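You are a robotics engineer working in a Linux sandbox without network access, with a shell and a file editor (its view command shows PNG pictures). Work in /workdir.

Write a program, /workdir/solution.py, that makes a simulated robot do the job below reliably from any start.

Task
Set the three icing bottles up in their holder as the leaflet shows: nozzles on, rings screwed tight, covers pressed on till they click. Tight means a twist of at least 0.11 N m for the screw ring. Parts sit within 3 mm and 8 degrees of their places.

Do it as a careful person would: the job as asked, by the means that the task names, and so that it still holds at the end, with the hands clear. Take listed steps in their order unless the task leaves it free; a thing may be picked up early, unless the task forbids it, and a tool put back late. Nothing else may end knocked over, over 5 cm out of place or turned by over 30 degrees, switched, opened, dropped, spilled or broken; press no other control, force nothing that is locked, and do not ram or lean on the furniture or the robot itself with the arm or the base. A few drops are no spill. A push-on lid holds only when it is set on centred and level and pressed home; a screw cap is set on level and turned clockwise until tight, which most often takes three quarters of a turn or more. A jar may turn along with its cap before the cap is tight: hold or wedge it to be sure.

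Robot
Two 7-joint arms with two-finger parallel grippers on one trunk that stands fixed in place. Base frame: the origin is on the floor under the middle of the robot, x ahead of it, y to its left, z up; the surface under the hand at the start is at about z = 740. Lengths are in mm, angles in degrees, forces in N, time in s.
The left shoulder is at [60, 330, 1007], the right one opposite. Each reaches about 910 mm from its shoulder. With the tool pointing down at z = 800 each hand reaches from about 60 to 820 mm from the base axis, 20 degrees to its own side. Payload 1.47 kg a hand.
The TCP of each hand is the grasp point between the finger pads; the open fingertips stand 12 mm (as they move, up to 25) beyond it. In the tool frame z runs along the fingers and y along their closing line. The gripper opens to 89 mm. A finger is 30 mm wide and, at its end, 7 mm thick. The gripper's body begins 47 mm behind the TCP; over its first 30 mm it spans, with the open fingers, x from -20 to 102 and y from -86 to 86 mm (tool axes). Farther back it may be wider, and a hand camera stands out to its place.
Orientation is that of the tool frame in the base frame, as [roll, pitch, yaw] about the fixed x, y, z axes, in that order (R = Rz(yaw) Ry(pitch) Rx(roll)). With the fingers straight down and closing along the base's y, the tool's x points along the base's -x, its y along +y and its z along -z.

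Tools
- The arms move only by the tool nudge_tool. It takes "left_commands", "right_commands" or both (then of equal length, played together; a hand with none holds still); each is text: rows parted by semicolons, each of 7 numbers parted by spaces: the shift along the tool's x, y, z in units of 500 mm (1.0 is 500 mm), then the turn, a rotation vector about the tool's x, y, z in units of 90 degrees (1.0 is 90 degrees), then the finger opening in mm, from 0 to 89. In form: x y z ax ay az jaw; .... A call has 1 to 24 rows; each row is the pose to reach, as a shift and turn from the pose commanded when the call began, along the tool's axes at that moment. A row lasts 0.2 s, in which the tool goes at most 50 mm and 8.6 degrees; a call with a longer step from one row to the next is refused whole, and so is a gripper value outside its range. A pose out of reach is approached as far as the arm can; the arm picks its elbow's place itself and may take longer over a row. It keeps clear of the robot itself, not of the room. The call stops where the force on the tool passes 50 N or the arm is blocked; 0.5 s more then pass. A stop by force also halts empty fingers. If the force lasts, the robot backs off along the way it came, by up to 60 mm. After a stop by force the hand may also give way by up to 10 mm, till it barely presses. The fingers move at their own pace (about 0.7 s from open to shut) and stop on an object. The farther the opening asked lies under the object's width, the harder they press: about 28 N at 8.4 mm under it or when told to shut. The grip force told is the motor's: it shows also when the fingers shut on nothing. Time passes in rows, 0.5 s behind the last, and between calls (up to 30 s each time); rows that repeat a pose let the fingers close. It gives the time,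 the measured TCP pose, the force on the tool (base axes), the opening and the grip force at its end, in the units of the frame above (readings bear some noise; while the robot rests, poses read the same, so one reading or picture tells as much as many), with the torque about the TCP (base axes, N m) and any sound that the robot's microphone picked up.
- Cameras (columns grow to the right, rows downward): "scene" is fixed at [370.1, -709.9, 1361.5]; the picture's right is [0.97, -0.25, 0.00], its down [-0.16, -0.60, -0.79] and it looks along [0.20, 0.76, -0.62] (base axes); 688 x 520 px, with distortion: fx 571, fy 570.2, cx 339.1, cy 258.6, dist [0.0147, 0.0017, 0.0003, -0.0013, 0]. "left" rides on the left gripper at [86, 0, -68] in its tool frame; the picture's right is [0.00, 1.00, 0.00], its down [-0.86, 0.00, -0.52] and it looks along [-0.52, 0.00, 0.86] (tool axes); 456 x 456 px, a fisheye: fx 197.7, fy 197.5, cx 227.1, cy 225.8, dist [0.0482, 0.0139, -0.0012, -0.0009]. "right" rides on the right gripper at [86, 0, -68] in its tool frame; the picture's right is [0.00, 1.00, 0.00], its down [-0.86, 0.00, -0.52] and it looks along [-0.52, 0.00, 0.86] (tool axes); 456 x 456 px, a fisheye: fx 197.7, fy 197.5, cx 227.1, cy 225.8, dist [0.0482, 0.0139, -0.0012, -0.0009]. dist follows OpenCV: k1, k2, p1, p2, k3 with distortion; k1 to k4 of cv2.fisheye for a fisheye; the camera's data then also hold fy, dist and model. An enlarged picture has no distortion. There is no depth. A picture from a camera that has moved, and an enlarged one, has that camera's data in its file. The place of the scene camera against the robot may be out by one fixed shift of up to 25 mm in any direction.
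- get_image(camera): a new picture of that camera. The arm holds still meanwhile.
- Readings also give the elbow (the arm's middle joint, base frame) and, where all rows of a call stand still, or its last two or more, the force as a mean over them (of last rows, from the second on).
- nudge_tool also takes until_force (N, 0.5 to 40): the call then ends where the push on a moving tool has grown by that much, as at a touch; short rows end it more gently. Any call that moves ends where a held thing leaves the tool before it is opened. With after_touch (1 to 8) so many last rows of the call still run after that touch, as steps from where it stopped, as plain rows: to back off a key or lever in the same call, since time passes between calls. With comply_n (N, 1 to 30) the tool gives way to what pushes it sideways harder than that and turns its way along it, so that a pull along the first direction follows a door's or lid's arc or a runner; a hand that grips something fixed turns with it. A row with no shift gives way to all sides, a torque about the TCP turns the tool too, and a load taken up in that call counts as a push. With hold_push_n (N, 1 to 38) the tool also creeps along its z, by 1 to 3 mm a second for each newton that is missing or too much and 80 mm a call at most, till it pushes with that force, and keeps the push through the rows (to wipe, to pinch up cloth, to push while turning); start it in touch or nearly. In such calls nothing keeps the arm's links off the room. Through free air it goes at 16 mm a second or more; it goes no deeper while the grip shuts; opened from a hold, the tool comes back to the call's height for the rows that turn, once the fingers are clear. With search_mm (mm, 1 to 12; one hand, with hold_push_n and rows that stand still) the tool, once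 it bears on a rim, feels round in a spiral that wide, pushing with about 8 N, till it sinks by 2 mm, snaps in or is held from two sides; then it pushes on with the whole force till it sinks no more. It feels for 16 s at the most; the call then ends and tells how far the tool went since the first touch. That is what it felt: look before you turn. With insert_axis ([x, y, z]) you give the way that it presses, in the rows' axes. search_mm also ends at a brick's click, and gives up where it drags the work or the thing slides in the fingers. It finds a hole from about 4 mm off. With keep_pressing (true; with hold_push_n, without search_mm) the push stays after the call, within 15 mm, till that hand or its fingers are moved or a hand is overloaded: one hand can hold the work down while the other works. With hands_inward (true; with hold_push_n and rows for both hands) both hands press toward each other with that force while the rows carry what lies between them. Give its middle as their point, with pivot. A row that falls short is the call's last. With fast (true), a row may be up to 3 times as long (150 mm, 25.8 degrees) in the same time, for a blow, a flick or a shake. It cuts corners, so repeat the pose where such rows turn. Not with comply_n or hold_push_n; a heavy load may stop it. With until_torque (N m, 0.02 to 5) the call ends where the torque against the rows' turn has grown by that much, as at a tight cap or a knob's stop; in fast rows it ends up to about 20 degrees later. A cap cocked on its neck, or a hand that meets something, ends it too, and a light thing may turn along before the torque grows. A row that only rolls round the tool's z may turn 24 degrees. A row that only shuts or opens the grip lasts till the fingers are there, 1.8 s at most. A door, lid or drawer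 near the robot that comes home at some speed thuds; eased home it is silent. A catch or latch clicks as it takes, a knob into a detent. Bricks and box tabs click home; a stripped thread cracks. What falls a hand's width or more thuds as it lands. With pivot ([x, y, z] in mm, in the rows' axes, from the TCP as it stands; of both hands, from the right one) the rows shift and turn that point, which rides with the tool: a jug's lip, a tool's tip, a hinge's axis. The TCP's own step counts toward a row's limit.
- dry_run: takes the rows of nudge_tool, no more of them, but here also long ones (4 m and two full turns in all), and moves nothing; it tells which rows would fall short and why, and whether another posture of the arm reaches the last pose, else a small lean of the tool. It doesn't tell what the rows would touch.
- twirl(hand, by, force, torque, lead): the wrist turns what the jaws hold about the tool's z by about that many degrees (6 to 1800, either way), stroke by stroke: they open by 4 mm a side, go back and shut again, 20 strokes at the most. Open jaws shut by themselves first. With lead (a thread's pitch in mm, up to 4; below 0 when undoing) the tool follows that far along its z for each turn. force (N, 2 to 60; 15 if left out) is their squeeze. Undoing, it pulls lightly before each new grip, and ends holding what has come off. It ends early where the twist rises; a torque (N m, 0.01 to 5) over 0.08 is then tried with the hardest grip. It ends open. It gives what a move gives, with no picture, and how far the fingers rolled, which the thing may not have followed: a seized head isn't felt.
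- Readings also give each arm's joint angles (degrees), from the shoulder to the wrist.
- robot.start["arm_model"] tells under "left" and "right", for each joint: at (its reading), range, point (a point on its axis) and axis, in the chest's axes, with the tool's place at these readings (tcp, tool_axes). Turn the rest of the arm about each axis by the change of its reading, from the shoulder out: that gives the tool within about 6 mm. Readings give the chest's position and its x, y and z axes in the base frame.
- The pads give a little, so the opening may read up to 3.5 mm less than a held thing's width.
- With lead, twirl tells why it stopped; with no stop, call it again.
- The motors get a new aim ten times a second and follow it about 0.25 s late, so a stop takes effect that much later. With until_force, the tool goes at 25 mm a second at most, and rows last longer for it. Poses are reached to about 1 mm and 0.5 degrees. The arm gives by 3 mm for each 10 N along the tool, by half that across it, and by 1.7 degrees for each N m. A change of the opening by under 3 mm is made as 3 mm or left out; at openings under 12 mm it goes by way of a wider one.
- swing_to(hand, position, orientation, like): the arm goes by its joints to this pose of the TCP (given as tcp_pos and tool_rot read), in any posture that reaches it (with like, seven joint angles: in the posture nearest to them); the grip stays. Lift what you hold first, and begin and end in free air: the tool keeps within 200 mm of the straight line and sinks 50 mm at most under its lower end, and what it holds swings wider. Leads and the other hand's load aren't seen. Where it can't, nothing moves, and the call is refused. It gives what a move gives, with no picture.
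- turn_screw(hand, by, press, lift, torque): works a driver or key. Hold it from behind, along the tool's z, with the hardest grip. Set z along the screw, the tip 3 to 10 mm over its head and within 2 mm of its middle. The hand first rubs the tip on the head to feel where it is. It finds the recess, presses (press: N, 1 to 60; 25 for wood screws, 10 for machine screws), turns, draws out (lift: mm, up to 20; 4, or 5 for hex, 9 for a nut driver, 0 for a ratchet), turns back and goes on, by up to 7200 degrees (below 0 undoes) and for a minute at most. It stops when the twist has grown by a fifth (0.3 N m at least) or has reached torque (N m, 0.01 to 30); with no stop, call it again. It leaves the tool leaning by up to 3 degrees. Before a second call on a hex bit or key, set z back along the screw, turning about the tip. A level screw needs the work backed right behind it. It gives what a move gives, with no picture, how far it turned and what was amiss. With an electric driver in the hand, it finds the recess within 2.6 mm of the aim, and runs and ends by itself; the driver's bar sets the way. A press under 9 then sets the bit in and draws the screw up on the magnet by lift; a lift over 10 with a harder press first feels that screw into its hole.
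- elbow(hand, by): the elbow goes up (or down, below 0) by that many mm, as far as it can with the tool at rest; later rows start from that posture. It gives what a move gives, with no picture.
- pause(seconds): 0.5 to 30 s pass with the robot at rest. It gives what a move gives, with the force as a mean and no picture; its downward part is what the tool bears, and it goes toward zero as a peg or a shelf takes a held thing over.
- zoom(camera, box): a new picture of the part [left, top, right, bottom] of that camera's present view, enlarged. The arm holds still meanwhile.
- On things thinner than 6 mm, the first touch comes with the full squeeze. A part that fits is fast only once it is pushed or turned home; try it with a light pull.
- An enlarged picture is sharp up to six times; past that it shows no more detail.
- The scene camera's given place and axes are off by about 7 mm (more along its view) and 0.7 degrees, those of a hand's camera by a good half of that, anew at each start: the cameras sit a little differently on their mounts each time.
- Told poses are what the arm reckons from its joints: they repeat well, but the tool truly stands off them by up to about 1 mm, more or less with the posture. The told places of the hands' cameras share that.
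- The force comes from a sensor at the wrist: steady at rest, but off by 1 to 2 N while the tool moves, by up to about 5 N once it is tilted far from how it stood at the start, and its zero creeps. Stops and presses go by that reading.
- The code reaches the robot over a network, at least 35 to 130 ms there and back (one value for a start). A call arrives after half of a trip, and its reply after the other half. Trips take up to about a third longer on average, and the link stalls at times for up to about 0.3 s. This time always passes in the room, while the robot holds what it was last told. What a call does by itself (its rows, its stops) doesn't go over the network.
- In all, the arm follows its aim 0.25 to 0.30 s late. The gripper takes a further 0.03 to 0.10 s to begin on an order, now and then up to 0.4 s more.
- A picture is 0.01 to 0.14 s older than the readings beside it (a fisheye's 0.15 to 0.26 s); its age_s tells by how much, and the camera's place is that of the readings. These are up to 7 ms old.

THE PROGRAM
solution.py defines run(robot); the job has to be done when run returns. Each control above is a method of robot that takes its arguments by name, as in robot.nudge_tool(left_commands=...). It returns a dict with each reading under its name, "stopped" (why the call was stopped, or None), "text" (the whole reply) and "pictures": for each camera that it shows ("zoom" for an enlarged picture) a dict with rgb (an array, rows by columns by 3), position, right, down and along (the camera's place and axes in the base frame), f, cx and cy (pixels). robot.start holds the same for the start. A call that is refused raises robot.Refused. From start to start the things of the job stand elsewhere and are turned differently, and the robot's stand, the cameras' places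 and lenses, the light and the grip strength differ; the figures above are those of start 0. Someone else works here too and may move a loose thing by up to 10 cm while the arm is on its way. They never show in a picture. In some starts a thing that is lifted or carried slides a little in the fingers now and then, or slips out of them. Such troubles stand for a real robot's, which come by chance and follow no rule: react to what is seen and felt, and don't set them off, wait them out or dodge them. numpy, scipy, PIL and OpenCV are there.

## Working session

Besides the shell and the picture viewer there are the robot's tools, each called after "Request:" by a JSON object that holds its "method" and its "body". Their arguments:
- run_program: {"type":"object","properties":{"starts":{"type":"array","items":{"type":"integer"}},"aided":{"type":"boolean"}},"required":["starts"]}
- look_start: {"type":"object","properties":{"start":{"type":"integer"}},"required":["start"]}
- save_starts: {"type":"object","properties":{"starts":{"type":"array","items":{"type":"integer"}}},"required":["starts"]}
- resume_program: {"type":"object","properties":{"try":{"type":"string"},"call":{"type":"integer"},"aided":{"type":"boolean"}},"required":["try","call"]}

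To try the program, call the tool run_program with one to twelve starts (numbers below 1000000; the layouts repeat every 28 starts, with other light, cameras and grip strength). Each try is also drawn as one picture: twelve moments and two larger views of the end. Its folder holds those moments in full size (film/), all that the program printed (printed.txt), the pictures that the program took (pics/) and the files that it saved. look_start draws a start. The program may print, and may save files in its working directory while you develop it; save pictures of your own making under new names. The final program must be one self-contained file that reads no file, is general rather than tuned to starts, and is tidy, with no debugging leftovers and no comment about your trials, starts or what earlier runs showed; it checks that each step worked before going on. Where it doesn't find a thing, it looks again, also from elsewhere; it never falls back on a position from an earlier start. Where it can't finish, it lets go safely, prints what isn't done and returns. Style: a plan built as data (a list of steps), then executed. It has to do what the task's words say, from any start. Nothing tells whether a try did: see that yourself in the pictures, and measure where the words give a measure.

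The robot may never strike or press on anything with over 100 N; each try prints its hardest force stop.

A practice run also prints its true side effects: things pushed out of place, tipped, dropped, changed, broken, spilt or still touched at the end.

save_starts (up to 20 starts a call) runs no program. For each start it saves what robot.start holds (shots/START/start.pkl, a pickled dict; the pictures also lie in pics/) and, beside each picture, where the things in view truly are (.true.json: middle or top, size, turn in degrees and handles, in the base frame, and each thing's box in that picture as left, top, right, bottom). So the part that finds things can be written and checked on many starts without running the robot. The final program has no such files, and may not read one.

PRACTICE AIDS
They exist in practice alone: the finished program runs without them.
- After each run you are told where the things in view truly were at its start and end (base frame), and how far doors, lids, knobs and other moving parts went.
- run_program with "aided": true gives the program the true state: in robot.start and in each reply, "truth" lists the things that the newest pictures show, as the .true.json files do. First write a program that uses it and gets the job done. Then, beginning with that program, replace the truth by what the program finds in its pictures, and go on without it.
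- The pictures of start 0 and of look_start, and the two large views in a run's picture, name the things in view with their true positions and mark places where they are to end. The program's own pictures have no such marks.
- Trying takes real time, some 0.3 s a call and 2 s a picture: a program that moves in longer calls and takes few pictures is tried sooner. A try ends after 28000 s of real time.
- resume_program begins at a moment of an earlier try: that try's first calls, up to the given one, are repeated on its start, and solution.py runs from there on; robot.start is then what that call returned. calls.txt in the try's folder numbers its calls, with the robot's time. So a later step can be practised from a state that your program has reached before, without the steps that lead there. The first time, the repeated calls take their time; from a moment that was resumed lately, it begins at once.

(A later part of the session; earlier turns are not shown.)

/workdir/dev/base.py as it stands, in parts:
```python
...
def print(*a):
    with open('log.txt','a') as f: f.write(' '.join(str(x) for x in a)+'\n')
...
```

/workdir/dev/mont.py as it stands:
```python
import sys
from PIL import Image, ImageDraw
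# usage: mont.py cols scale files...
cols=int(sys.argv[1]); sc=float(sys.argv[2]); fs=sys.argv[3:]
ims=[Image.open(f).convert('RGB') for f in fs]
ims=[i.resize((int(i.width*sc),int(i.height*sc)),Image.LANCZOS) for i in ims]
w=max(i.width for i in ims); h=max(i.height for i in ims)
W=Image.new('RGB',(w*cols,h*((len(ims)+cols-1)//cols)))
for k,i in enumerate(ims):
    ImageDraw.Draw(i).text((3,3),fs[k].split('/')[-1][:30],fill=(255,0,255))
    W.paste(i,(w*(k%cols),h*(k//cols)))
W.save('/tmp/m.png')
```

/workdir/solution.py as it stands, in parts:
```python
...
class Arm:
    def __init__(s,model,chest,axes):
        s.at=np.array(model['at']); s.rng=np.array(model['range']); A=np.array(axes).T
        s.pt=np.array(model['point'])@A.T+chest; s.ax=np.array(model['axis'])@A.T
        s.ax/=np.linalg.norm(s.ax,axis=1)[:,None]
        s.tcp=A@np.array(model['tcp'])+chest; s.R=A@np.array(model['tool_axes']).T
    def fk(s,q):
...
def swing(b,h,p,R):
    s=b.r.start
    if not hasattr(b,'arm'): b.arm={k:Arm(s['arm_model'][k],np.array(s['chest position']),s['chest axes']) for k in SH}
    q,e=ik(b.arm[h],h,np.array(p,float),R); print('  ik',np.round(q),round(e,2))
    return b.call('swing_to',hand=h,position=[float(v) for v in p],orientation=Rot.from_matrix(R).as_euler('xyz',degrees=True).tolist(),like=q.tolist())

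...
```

View /tmp/m.png

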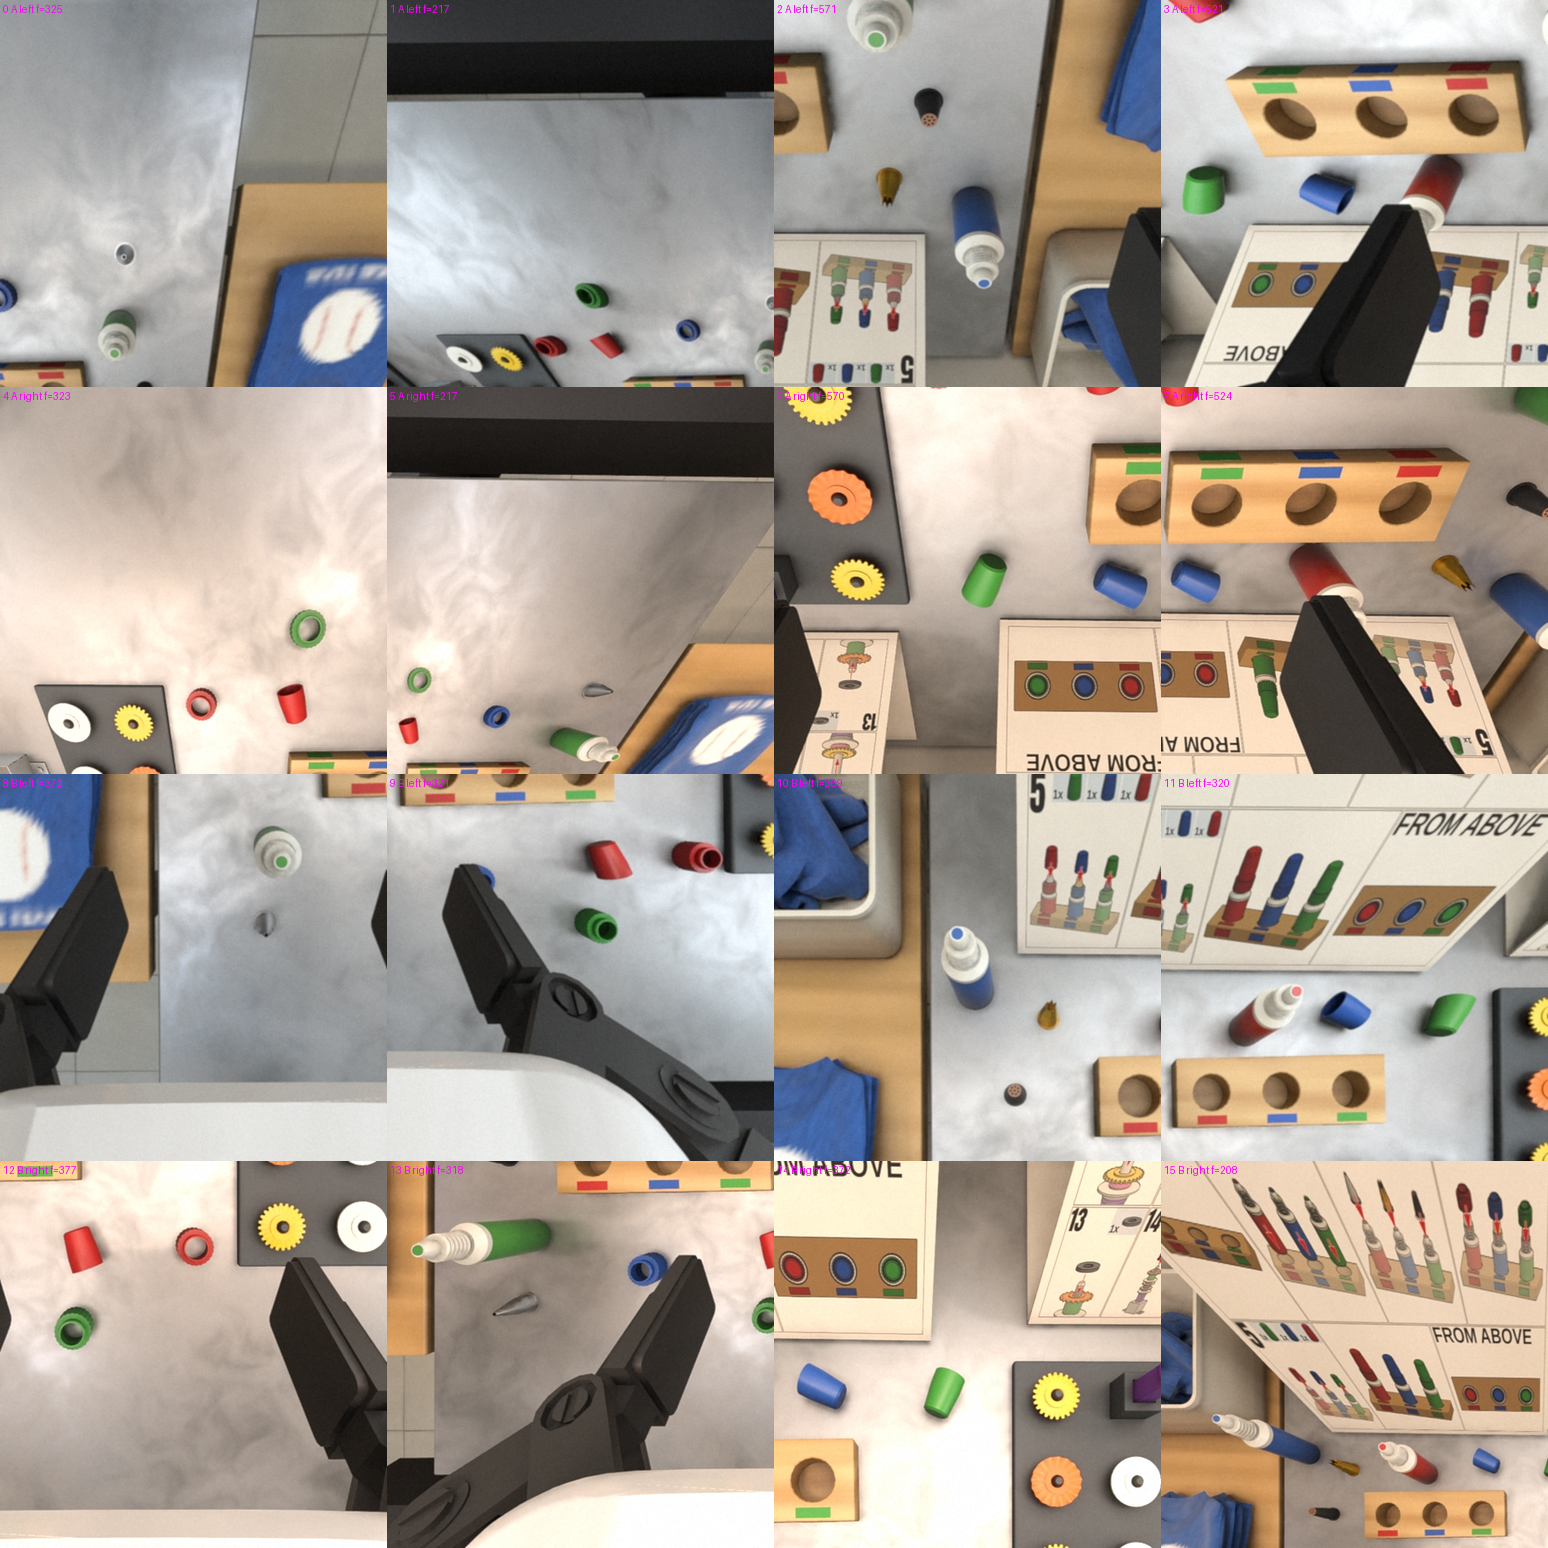

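```bash
cd /workdir; python - <<'E'
import json,glob,numpy as np,pickle
for s in range(28):
    z=set()
    for f in glob.glob(f'shots/{s}/pics/*.true.json'):
        for t in json.load(open(f))['things']:
            if t['name'] in('icing bottle','bottle holder','screw ring','nozzle cover') or 'nozzle' in t['name']: z.add((t['name'][:7],t['foot_top_z'][0],tuple(t['size'])))
    d=pickle.load(open(f'shots/{s}/start.pkl','rb'))
    if s==0: z0=z; print(z); print({k:v for k,v in d['pictures']['left'].items() if k!='rgb'})
    print(s,z-z0,d['left_tcp_pos'],d['right_tcp_pos'],d['chest position'],d['left_tool_rot'][2],d['right_tool_rot'][2])
d=pickle.load(open('runs/013_start30/survey.pkl','rb')); print({k:v for k,v in d['views'][0]['pic'].items() if k!='rgb'})
E
grep -n "insert_axis\|search" dev/e*.py | head; tail -25 runs/012_start0/calls.txt | cut -c1-200
```

```text
{('icing b', 740.0, (44.0, 44.0, 102.0)), ('star no', 740.0, (26.0, 26.0, 38.0)), ('grass n', 740.0, (26.0, 26.0, 33.0)), ('nozzle ', 737.0, (34.0, 34.0, 42.0)), ('round n', 740.0, (26.0, 26.0, 36.0)), ('bottle ', 740.0, (255.0, 85.0, 30.0)), ('screw r', 740.0, (38.0, 38.0, 25.0))}
{'position': array([ 354.7,  142.6, 1114.5]), 'right': array([-2.4e-03,  1.0e+00,  8.0e-04]), 'down': array([0.8559, 0.0017, 0.5172]), 'along': array([ 0.5172,  0.0019, -0.8559]), 'f': 197.7, 'cx': 227.1, 'cy': 225.8, 'fy': 197.5, 'dist': array([ 0.0482,  0.0139, -0.0012, -0.0009]), 'model': 'fisheye', 'age_s': 0.241}
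0 set() [440.7, 141.9, 1046.7] [405.7, -221.7, 1037.5] [0.2, -0.1, 1007.0] -179.9 -180.0
1 set() [381.5, 89.1, 1064.6] [430.6, -263.9, 1074.1] [0.1, -0.1, 1007.1] -180.0 -179.9
2 set() [426.4, 178.9, 1025.4] [598.9, -246.5, 990.6] [-0.1, 0.0, 1006.9] 180.0 -180.0
3 set() [358.5, 157.5, 1089.8] [429.9, -170.5, 1034.3] [-0.0, -0.2, 1007.0] -179.9 180.0
4 set() [426.1, 179.9, 1040.5] [419.3, -194.8, 1069.4] [0.0, -0.1, 1007.0] -180.0 -179.8
5 set() [431.3, 168.0, 1000.2] [430.4, -170.9, 1012.1] [-0.0, -0.1, 1007.0] 180.0 -180.0
6 set() [419.2, 195.6, 1014.9] [424.6, -183.8, 1054.7] [0.1, 0.1, 1006.9] 179.9 -180.0
7 set() [439.9, 286.1, 1017.4] [381.5, -87.4, 1083.8] [-0.0, 0.1, 1007.1] -180.0 180.0
8 set() [433.4, 162.6, 998.1] [488.3, -233.8, 998.2] [-0.0, -0.0, 1007.1] 180.0 179.9
9 set() [438.1, 149.1, 990.1] [418.9, -196.7, 1042.5] [0.0, -0.0, 1007.0] -180.0 180.0
10 set() [426.5, 179.2, 1065.5] [407.4, -220.1, 1049.2] [0.1, 0.0, 1007.3] 179.9 -179.9
11 set() [466.3, 218.0, 1049.9] [467.1, -163.6, 992.2] [0.1, -0.1, 1007.0] 180.0 -180.0
12 set() [363.4, 146.4, 1090.7] [428.0, -175.8, 1042.4] [-0.2, 0.2, 1007.0] -179.9 180.0
13 set() [400.3, 231.8, 1092.0] [437.6, -150.0, 1041.6] [0.1, 0.0, 1007.2] 180.0 180.0
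14 set() [426.2, 181.0, 1030.9] [435.0, -158.5, 1041.9] [0.0, -0.1, 1007.0] -179.9 180.0
15 set() [343.5, 612.7, 1084.9] [472.3, -137.8, 1016.3] [-0.0, -0.2, 1007.0] 179.9 -180.0
16 set() [445.6, 125.8, 1051.3] [410.4, -212.6, 1086.4] [-0.2, -0.1, 1007.1] -179.8 -179.9
17 set() [413.3, 208.5, 1066.0] [448.3, -115.6, 1044.4] [-0.0, 0.1, 1007.0] -179.9 180.0
18 set() [428.8, 174.2, 1007.2] [485.3, -191.4, 992.2] [0.0, 0.2, 1007.0] -180.0 -179.9
19 set() [404.8, 223.4, 1073.9] [384.4, -74.8, 1073.1] [-0.0, 0.1, 1007.0] 180.0 180.0
20 set() [444.4, 219.9, 1002.4] [434.7, -158.2, 1068.0] [0.0, 0.2, 1006.9] 180.0 -179.9
21 set() [366.4, 282.2, 1081.6] [494.7, -76.7, 1071.2] [0.0, -0.0, 1007.0] 180.0 180.0
22 set() [425.6, 182.4, 1059.5] [426.7, -178.8, 1037.6] [-0.1, -0.0, 1007.1] -180.0 -180.0
23 set() [410.4, 214.2, 1028.4] [433.2, -163.5, 1016.1] [0.1, -0.0, 1006.9] -180.0 180.0
24 set() [583.6, 267.7, 994.5] [581.5, -326.0, 990.4] [0.1, 0.3, 1007.0] -179.9 180.0
25 set() [477.2, 227.5, 1000.7] [359.9, -154.5, 1090.5] [0.0, 0.0, 1006.9] -179.9 180.0
26 set() [389.1, 250.1, 1087.7] [449.9, -109.8, 1048.7] [0.0, 0.0, 1007.0] 180.0 179.8
27 set() [438.0, 149.6, 1061.7] [432.6, -239.2, 1086.0] [-0.0, 0.3, 1007.1] -179.9 180.0
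{'position': array([ 392.6,  219.4, 1117.9]), 'right': array([-0.0021,  1.    ,  0.0015]), 'down': array([0.8565, 0.001 , 0.5163]), 'along': array([ 0.5163,  0.0023, -0.8565]), 'f': 325.1, 'cx': 164.8, 'cy': 462.1, 'age_s': 0.171}
112 162.5 s zoom
113 162.7 s zoom
114 163.9 s nudge_tool
115 164.0 s zoom
116 164.2 s zoom
117 166.0 s nudge_tool
118 166.1 s get_image
119 167.3 s nudge_tool
120 167.4 s get_image
121 168.9 s nudge_tool
122 169.0 s get_image
123 170.2 s nudge_tool
124 170.3 s get_image
125 171.6 s nudge_tool
126 171.7 s get_image
127 173.5 s nudge_tool
128 173.6 s get_image
129 175.7 s nudge_tool
130 175.7 s get_image
131 177.8 s nudge_tool
132 177.9 s get_image
133 178.0 s zoom
134 178.3 s zoom
135 179.5 s nudge_tool
136 181.5 s nudge_tool
```

```bash
cd /workdir; python dev/mont.py 4 0.85 runs/007_start0/{bottle_own,nozzle_own,ring_own,ring_own2,nozzle_side,nozzle_on,ring_side,ring_on}.png runs/012_start0/cover_{pre,own,own2,side}.png
```

```text
(no output)
```

View /tmp/m.png

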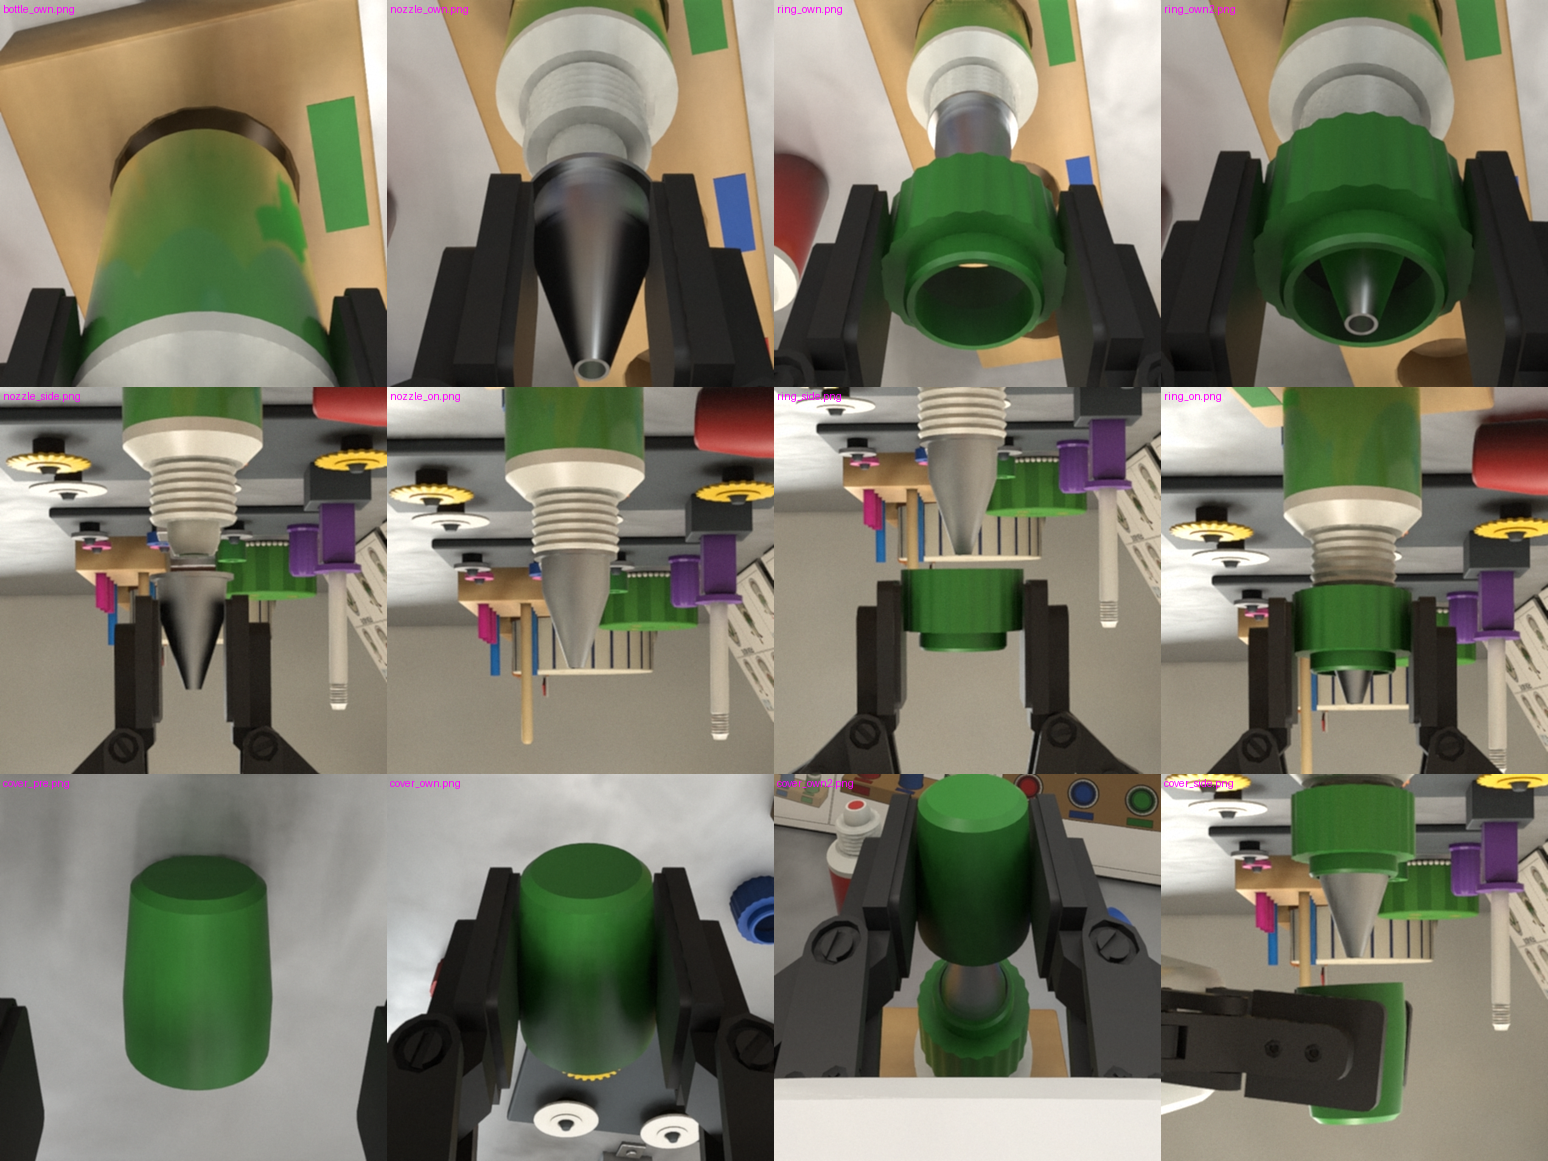

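```bash
mkdir -p /workdir/src; cd /workdir/src; cat > a_head.py <<'E'
"""Sets three icing bottles up in their holder: bottles, nozzles, screw rings, covers.

Things are found by fitting their outlines to pictures of the hand cameras. Lengths are in mm,
angles in degrees, forces in N. A pose is a 4 x 4 matrix in the base frame; a round part has its
origin in the middle of its base and its z along its axis.
"""
from dataclasses import dataclass, field
from itertools import product

import cv2
import numpy as np
from scipy import ndimage
from scipy.spatial import ConvexHull
from scipy.spatial.transform import Rotation

HANDS = ("left", "right")
COLOURS = ("red", "blue", "green")
NOZZLE_OF = {"red": "round", "blue": "star", "green": "grass"}
TABLE = 740.0
AREA = np.array([[240.0, -440.0], [880.0, 460.0]])
UP = np.array([0.0, 0.0, 1.0])


class Trouble(Exception):
    """An attempt at a step has gone wrong."""


# ---------------------------------------------------------------- poses

def pose_of(position=(0, 0, 0), axes=np.eye(3)):
    pose = np.eye(4)
    pose[:3, :3], pose[:3, 3] = axes, position
    return pose


def turn(x=0.0, y=0.0, z=0.0):
    """The pose turned by this rotation vector."""
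    return pose_of(axes=Rotation.from_rotvec([x, y, z], degrees=True).as_matrix())


def shifted(pose, shift):
    return pose_of(pose[:3, 3] + shift, pose[:3, :3])


def turned(pose, rotvec, centre):
    """The pose turned about a point by a rotation vector of the base frame."""
    return pose_of(centre) @ turn(*rotvec) @ pose_of(-np.asarray(centre)) @ pose


def tool_pose(position, heading, lean=0.0):
    """Fingers down and camera towards the heading; a lean tips the fingers that way too."""
    return pose_of(position) @ turn(z=heading) @ turn(y=-lean) @ turn(x=180)


def place(pose, points):
    """Points given in the frame of the pose, in the frame outside."""
    return np.asarray(points) @ pose[:3, :3].T + pose[:3, 3]


def local(pose, points):
    """Points of the frame outside, in the frame of the pose."""
    return (np.asarray(points) - pose[:3, 3]) @ pose[:3, :3]


def rotvec_between(start, end):
    return Rotation.from_matrix(end[:3, :3] @ start[:3, :3].T).as_rotvec(degrees=True)


def length(vectors):
    return np.linalg.norm(vectors, axis=-1)


def unit(vectors):
    return vectors / np.maximum(length(vectors), 1e-9)[..., None]


def tilt_of(pose):
    return np.degrees(np.arccos(np.clip(pose[2, 2], -1, 1)))


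def heading_of(vector):
    return np.degrees(np.arctan2(vector[1], vector[0]))

E
cat > d_arm.py <<'E'

# ---------------------------------------------------------------- arms

class Arm:
    """Kinematics of one arm, for many postures at once."""

    def __init__(self, hand, start):
        model = start["arm_model"][hand]
        chest = pose_of(start["chest position"], np.array(start["chest axes"]).T)
        self.side = 1 if hand == "left" else -1
        self.zero, self.range = np.array(model["at"]), np.array(model["range"])
        self.points = place(chest, model["point"])
        self.axes = unit(np.array(model["axis"]) @ chest[:3, :3].T)
        self.tool = chest @ pose_of(model["tcp"], np.array(model["tool_axes"]).T)
        self.shoulder = self.points[0]
        self.span = length(self.points[3] - self.shoulder) + length(self.points[5] - self.points[3])

    def forward(self, joints):
        """Tool poses, joint points and joint axes."""
        chain = np.tile(np.eye(4), (len(joints), 1, 1))
        points, axes = [], []
        for point, axis, angle in zip(self.points, self.axes, (joints - self.zero).T):
            points.append(chain[:, :3, :3] @ point + chain[:, :3, 3])
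            axes.append(chain[:, :3, :3] @ axis)
            link = np.tile(np.eye(4), (len(joints), 1, 1))
            link[:, :3, :3] = Rotation.from_rotvec(np.outer(angle, axis), degrees=True).as_matrix()
            link[:, :3, 3] = point - link[:, :3, :3] @ point
            chain = chain @ link
        return chain @ self.tool, np.stack(points, 1), np.stack(axes, 1)

    def inverse(self, poses, joints=None, rounds=30):
        """Postures with the elbow up for these tool poses, and whether each gets there."""
        poses = np.asarray(poses)
        if joints is None:
            wrist = poses[:, :3, 3] - 247 * poses[:, :3, 2] - self.shoulder
            joints = np.tile([0.0, 0, 0, 110, 0, 70, 0], (len(poses), 1))
            joints[:, 0] = -self.side * heading_of(wrist.T)
            tools = self.forward(joints)[0]
            twist = np.swapaxes(tools[:, :3, :3], 1, 2) @ poses[:, :3, :3]
            joints[:, 6] = -self.side * heading_of([twist[:, 0, 0] + twist[:, 1, 1],
                                                    twist[:, 1, 0] - twist[:, 0, 1]])
        joints = np.array(joints, float)
        for left in range(rounds, -1, -1):
            tools, points, axes = self.forward(joints)
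            spin = Rotation.from_matrix(poses[:, :3, :3] @ np.swapaxes(tools[:, :3, :3], 1, 2))
            error = np.hstack([poses[:, :3, 3] - tools[:, :3, 3], 200 * spin.as_rotvec()])
            if not left:
                break
            moves = np.concatenate([np.cross(axes, tools[:, None, :3, 3] - points), 200 * axes], 2)
            wish = np.zeros_like(joints)
            wish[:, 2] = -0.3 * np.radians(joints[:, 2]) * (left > rounds / 3)
            rest = error - np.einsum("nj,njk->nk", wish, moves)
            gram = np.swapaxes(moves, 1, 2) @ moves + 60 * np.eye(6)
            step = wish + (moves @ np.linalg.solve(gram, rest[..., None]))[..., 0]
            joints += np.degrees(step / np.maximum(1, np.abs(step).max(1) / 0.35)[:, None])
            joints[:, :6] = np.clip(joints[:, :6], self.range[:6, 0] + 4, self.range[:6, 1] - 4)
        joints[:, 6] = (joints[:, 6] + 180) % 360 - 180
        return joints, (length(error) < 1.5) & (np.abs(joints[:, 6]) < self.range[6, 1] - 3)

E
cat > e_rig.py <<'E'

class Rig:
    """The robot's controls, in terms of poses."""

    def __init__(self, robot):
        self.robot = robot
        self.state = dict(robot.start)
        self.reply = robot.start
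        self.arms = {hand: Arm(hand, robot.start) for hand in HANDS}
        self.lenses = {hand: robot.start["pictures"][hand] for hand in HANDS}
        self.mounts = {hand: np.linalg.inv(self.pose(hand)) @ camera_pose(self.lenses[hand])
                       for hand in HANDS}
        self.corrections = {hand: np.eye(4) for hand in HANDS}
        self.jaws = {hand: OPEN for hand in HANDS}

    def call(self, control, **arguments):
        try:
            self.reply = getattr(self.robot, control)(**arguments)
        except self.robot.Refused as refusal:
            raise Trouble(f"{control} was refused: {refusal}") from None
        self.state.update(self.reply)
        return self.reply

    def read(self, hand, name):
        return np.array(self.state[f"{hand}_{name}"], float)

    def pose(self, hand):
        axes = Rotation.from_euler("xyz", self.read(hand, "tool_rot"), degrees=True).as_matrix()
        return pose_of(self.read(hand, "tcp_pos"), axes)

    def play(self, hand, poses, **options):
        """One call through these poses; gives the reason for a stop, if there was one."""
        back = np.linalg.inv(self.pose(hand))
        rows = []
        for pose in poses:
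            step = back @ pose
            spin = Rotation.from_matrix(step[:3, :3]).as_rotvec(degrees=True)
            rows.append(" ".join(f"{v:.5f}" for v in (*step[:3, 3] / 500, *spin / 90, self.jaws[hand])))
        return self.call("nudge_tool", **{f"{hand}_commands": ";".join(rows)}, **options)["stopped"]

    def move(self, hand, goal, stride=40.0, **options):
        """A straight move; gives the reason for a stop, if there was one."""
        while True:
            start = self.pose(hand)
            shift, spin = goal[:3, 3] - start[:3, 3], rotvec_between(start, goal)
            count = int(max(length(shift) / stride, length(spin) / 8)) + 1
            shares = np.arange(1, min(count, 24) + 1) / count
            stopped = self.play(hand, [shifted(turned(start, spin * s, start[:3, 3]), shift * s)
                                       for s in shares], **options)
            if stopped or count <= 24 or length(self.pose(hand)[:3, 3] - start[:3, 3]) < 1:
                return stopped

    def grip(self, hand, opening):
        """Opens or shuts the fingers; gives their width."""
        self.jaws[hand] = float(np.clip(opening, 0, OPEN))
        self.play(hand, [self.pose(hand)])
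        return float(self.read(hand, "grip_width"))

    def swing(self, hand, goal, joints=None):
        """Goes through free air to a pose, with the elbow up."""
        if joints is None:
            joints = self.arms[hand].inverse([goal])[0][0]
        angles = Rotation.from_matrix(goal[:3, :3]).as_euler("xyz", degrees=True)
        self.call("swing_to", hand=hand, position=goal[:3, 3].tolist(), orientation=angles.tolist(),
                  like=joints.tolist())

    def look(self, hand, point, radius):
        """An enlarged picture of what lies within the radius around a point."""
        lens, camera = self.lenses[hand], self.pose(hand) @ self.mounts[hand]
        ray = local(camera, point)
        middle = np.arctan2(length(ray[:2]), ray[2])
        middle *= 1 + sum(k * middle ** (2 * i + 2) for i, k in enumerate(lens["dist"]))
        centre = lens["f"] * middle * unit(ray[:2]) + (lens["cx"], lens["cy"])
        size = len(lens["rgb"])
        half = np.clip(lens["f"] * np.arctan(radius / length(ray)), size / 12, size / 4)
        centre = np.clip(centre, half, size - half)
        box = [int(v) for v in (*centre - half, *centre + half)]
        picture = self.call("zoom", camera=hand, box=box)["pictures"]["zoom"]
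        gripper = [place(self.pose(hand), solid) for solid in hand_solids(self.read(hand, "grip_width"))]
        return View(picture, self.corrections[hand], point, gripper)

E
cat > ../dev/e6.py <<'E'
OPEN=89.
def camera_pose(p): return pose_of(p['position'],np.column_stack([p['right'],p['down'],p['along']]))
def hand_solids(w): return []
def View(picture,*a): return picture
def run(robot):
    import pickle
    from PIL import Image
    rig=Rig(robot); out=[]; log=open('log.txt','w')
    for hand in HANDS:
        sg=rig.arms[hand].side
        for x,head,lean,aim in ((420,160,0,440),(670,160,0,700),(660,0,10,730),(470,0,0,440)):
            g=tool_pose((x,10+sg*200,1030),sg*head*SGN,lean); q,ok=rig.arms[hand].inverse([g])
            t=rig.state['time']; rig.swing(hand,g)
            print(hand,np.round(q),ok,rig.read(hand,'joint angles'),round(rig.state['time']-t,1),rig.pose(hand)[:3,3],rig.reply['text'][:0],file=log)
            for y in (80,320):
                pic=rig.look(hand,np.array([aim,10+sg*y,750.]),175); out.append(dict(hand=hand,tag='',pic=pic,pose=rig.pose(hand),w=rig.read(hand,'grip_width'),aim=np.array([aim,10+sg*y,750.])))
            if hand=='left' and x==670: Image.fromarray(rig.look(hand,np.array([900,0,880.]),200)['rgb']).save('leaf.png')
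        az=sg*45; g=tool_pose(rig.arms[hand].shoulder*[1,1,0]+[212,sg*212,1000],az); rig.swing(hand,g)
    pickle.dump(dict(views=out,truth=rig.state['truth'],start={k:v for k,v in robot.start.items() if k!='pictures'},lens={h:{k:v for k,v in robot.start['pictures'][h].items() if k!='rgb'} for h in HANDS}),open('survey.pkl','wb'))
SGN=1
E
cd ..; cat src/a_head.py src/d_arm.py src/e_rig.py dev/e6.py > solution.py; python - <<'E'
import solution as S, pickle, numpy as np, time
st=pickle.load(open('shots/0/start.pkl','rb'))
for h in S.HANDS:
    a=S.Arm(h,st); print(a.span)
    P=[S.tool_pose((x,10+a.side*200,1030),a.side*hd*s,l) for s in(1,-1) for x,hd,l in ((420,160,0),(670,160,0),(660,0,10),(470,0,0))]
    t=time.time(); q,ok=a.inverse(P); print(np.round(q),ok,time.time()-t)
    t=time.time(); q,ok=a.inverse(P*60); print(time.time()-t)
E
```

```text
648.8272656338479
[[  18.  -19.    0.  126.    0.   73.  178.]
 [  11.   31.    0.   64.    0.   85.  171.]
 [  12.   19.   -0.   85.   -2.   66.   13.]
 [  16.  -10.    0.  117.    0.   73.   16.]
 [  18.  -19.    0.  126.    0.   73. -142.]
 [  11.   31.    0.   64.    0.   85. -149.]
 [  12.   19.   -0.   85.   -2.   66.   13.]
 [  16.  -10.    0.  117.    0.   73.   16.]] [False  True  True  True  True  True  True  True] 0.01570296287536621
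0.11792349815368652
648.870970965716
[[  21.  -18.   -0.  125.    0.   73. -179.]
 [  13.   33.   -0.   62.    0.   86.  173.]
 [  14.   20.   -0.   84.   -3.   67.   15.]
 [  19.   -9.   -0.  116.    0.   73.   19.]
 [  21.  -18.   -0.  125.    0.   73. -139.]
 [  13.   33.   -0.   62.    0.   86. -147.]
 [  14.   20.   -0.   84.   -3.   67.   15.]
 [  19.   -9.   -0.  116.    0.   73.   19.]] [False False  True  True  True  True  True  True] 0.014298677444458008
0.09689092636108398
```

```bash
cd /workdir; sed -i 's/^SGN=1/SGN=-1/' dev/e6.py; cat src/a_head.py src/d_arm.py src/e_rig.py dev/e6.py > solution.py
```

```text
(no output)
```

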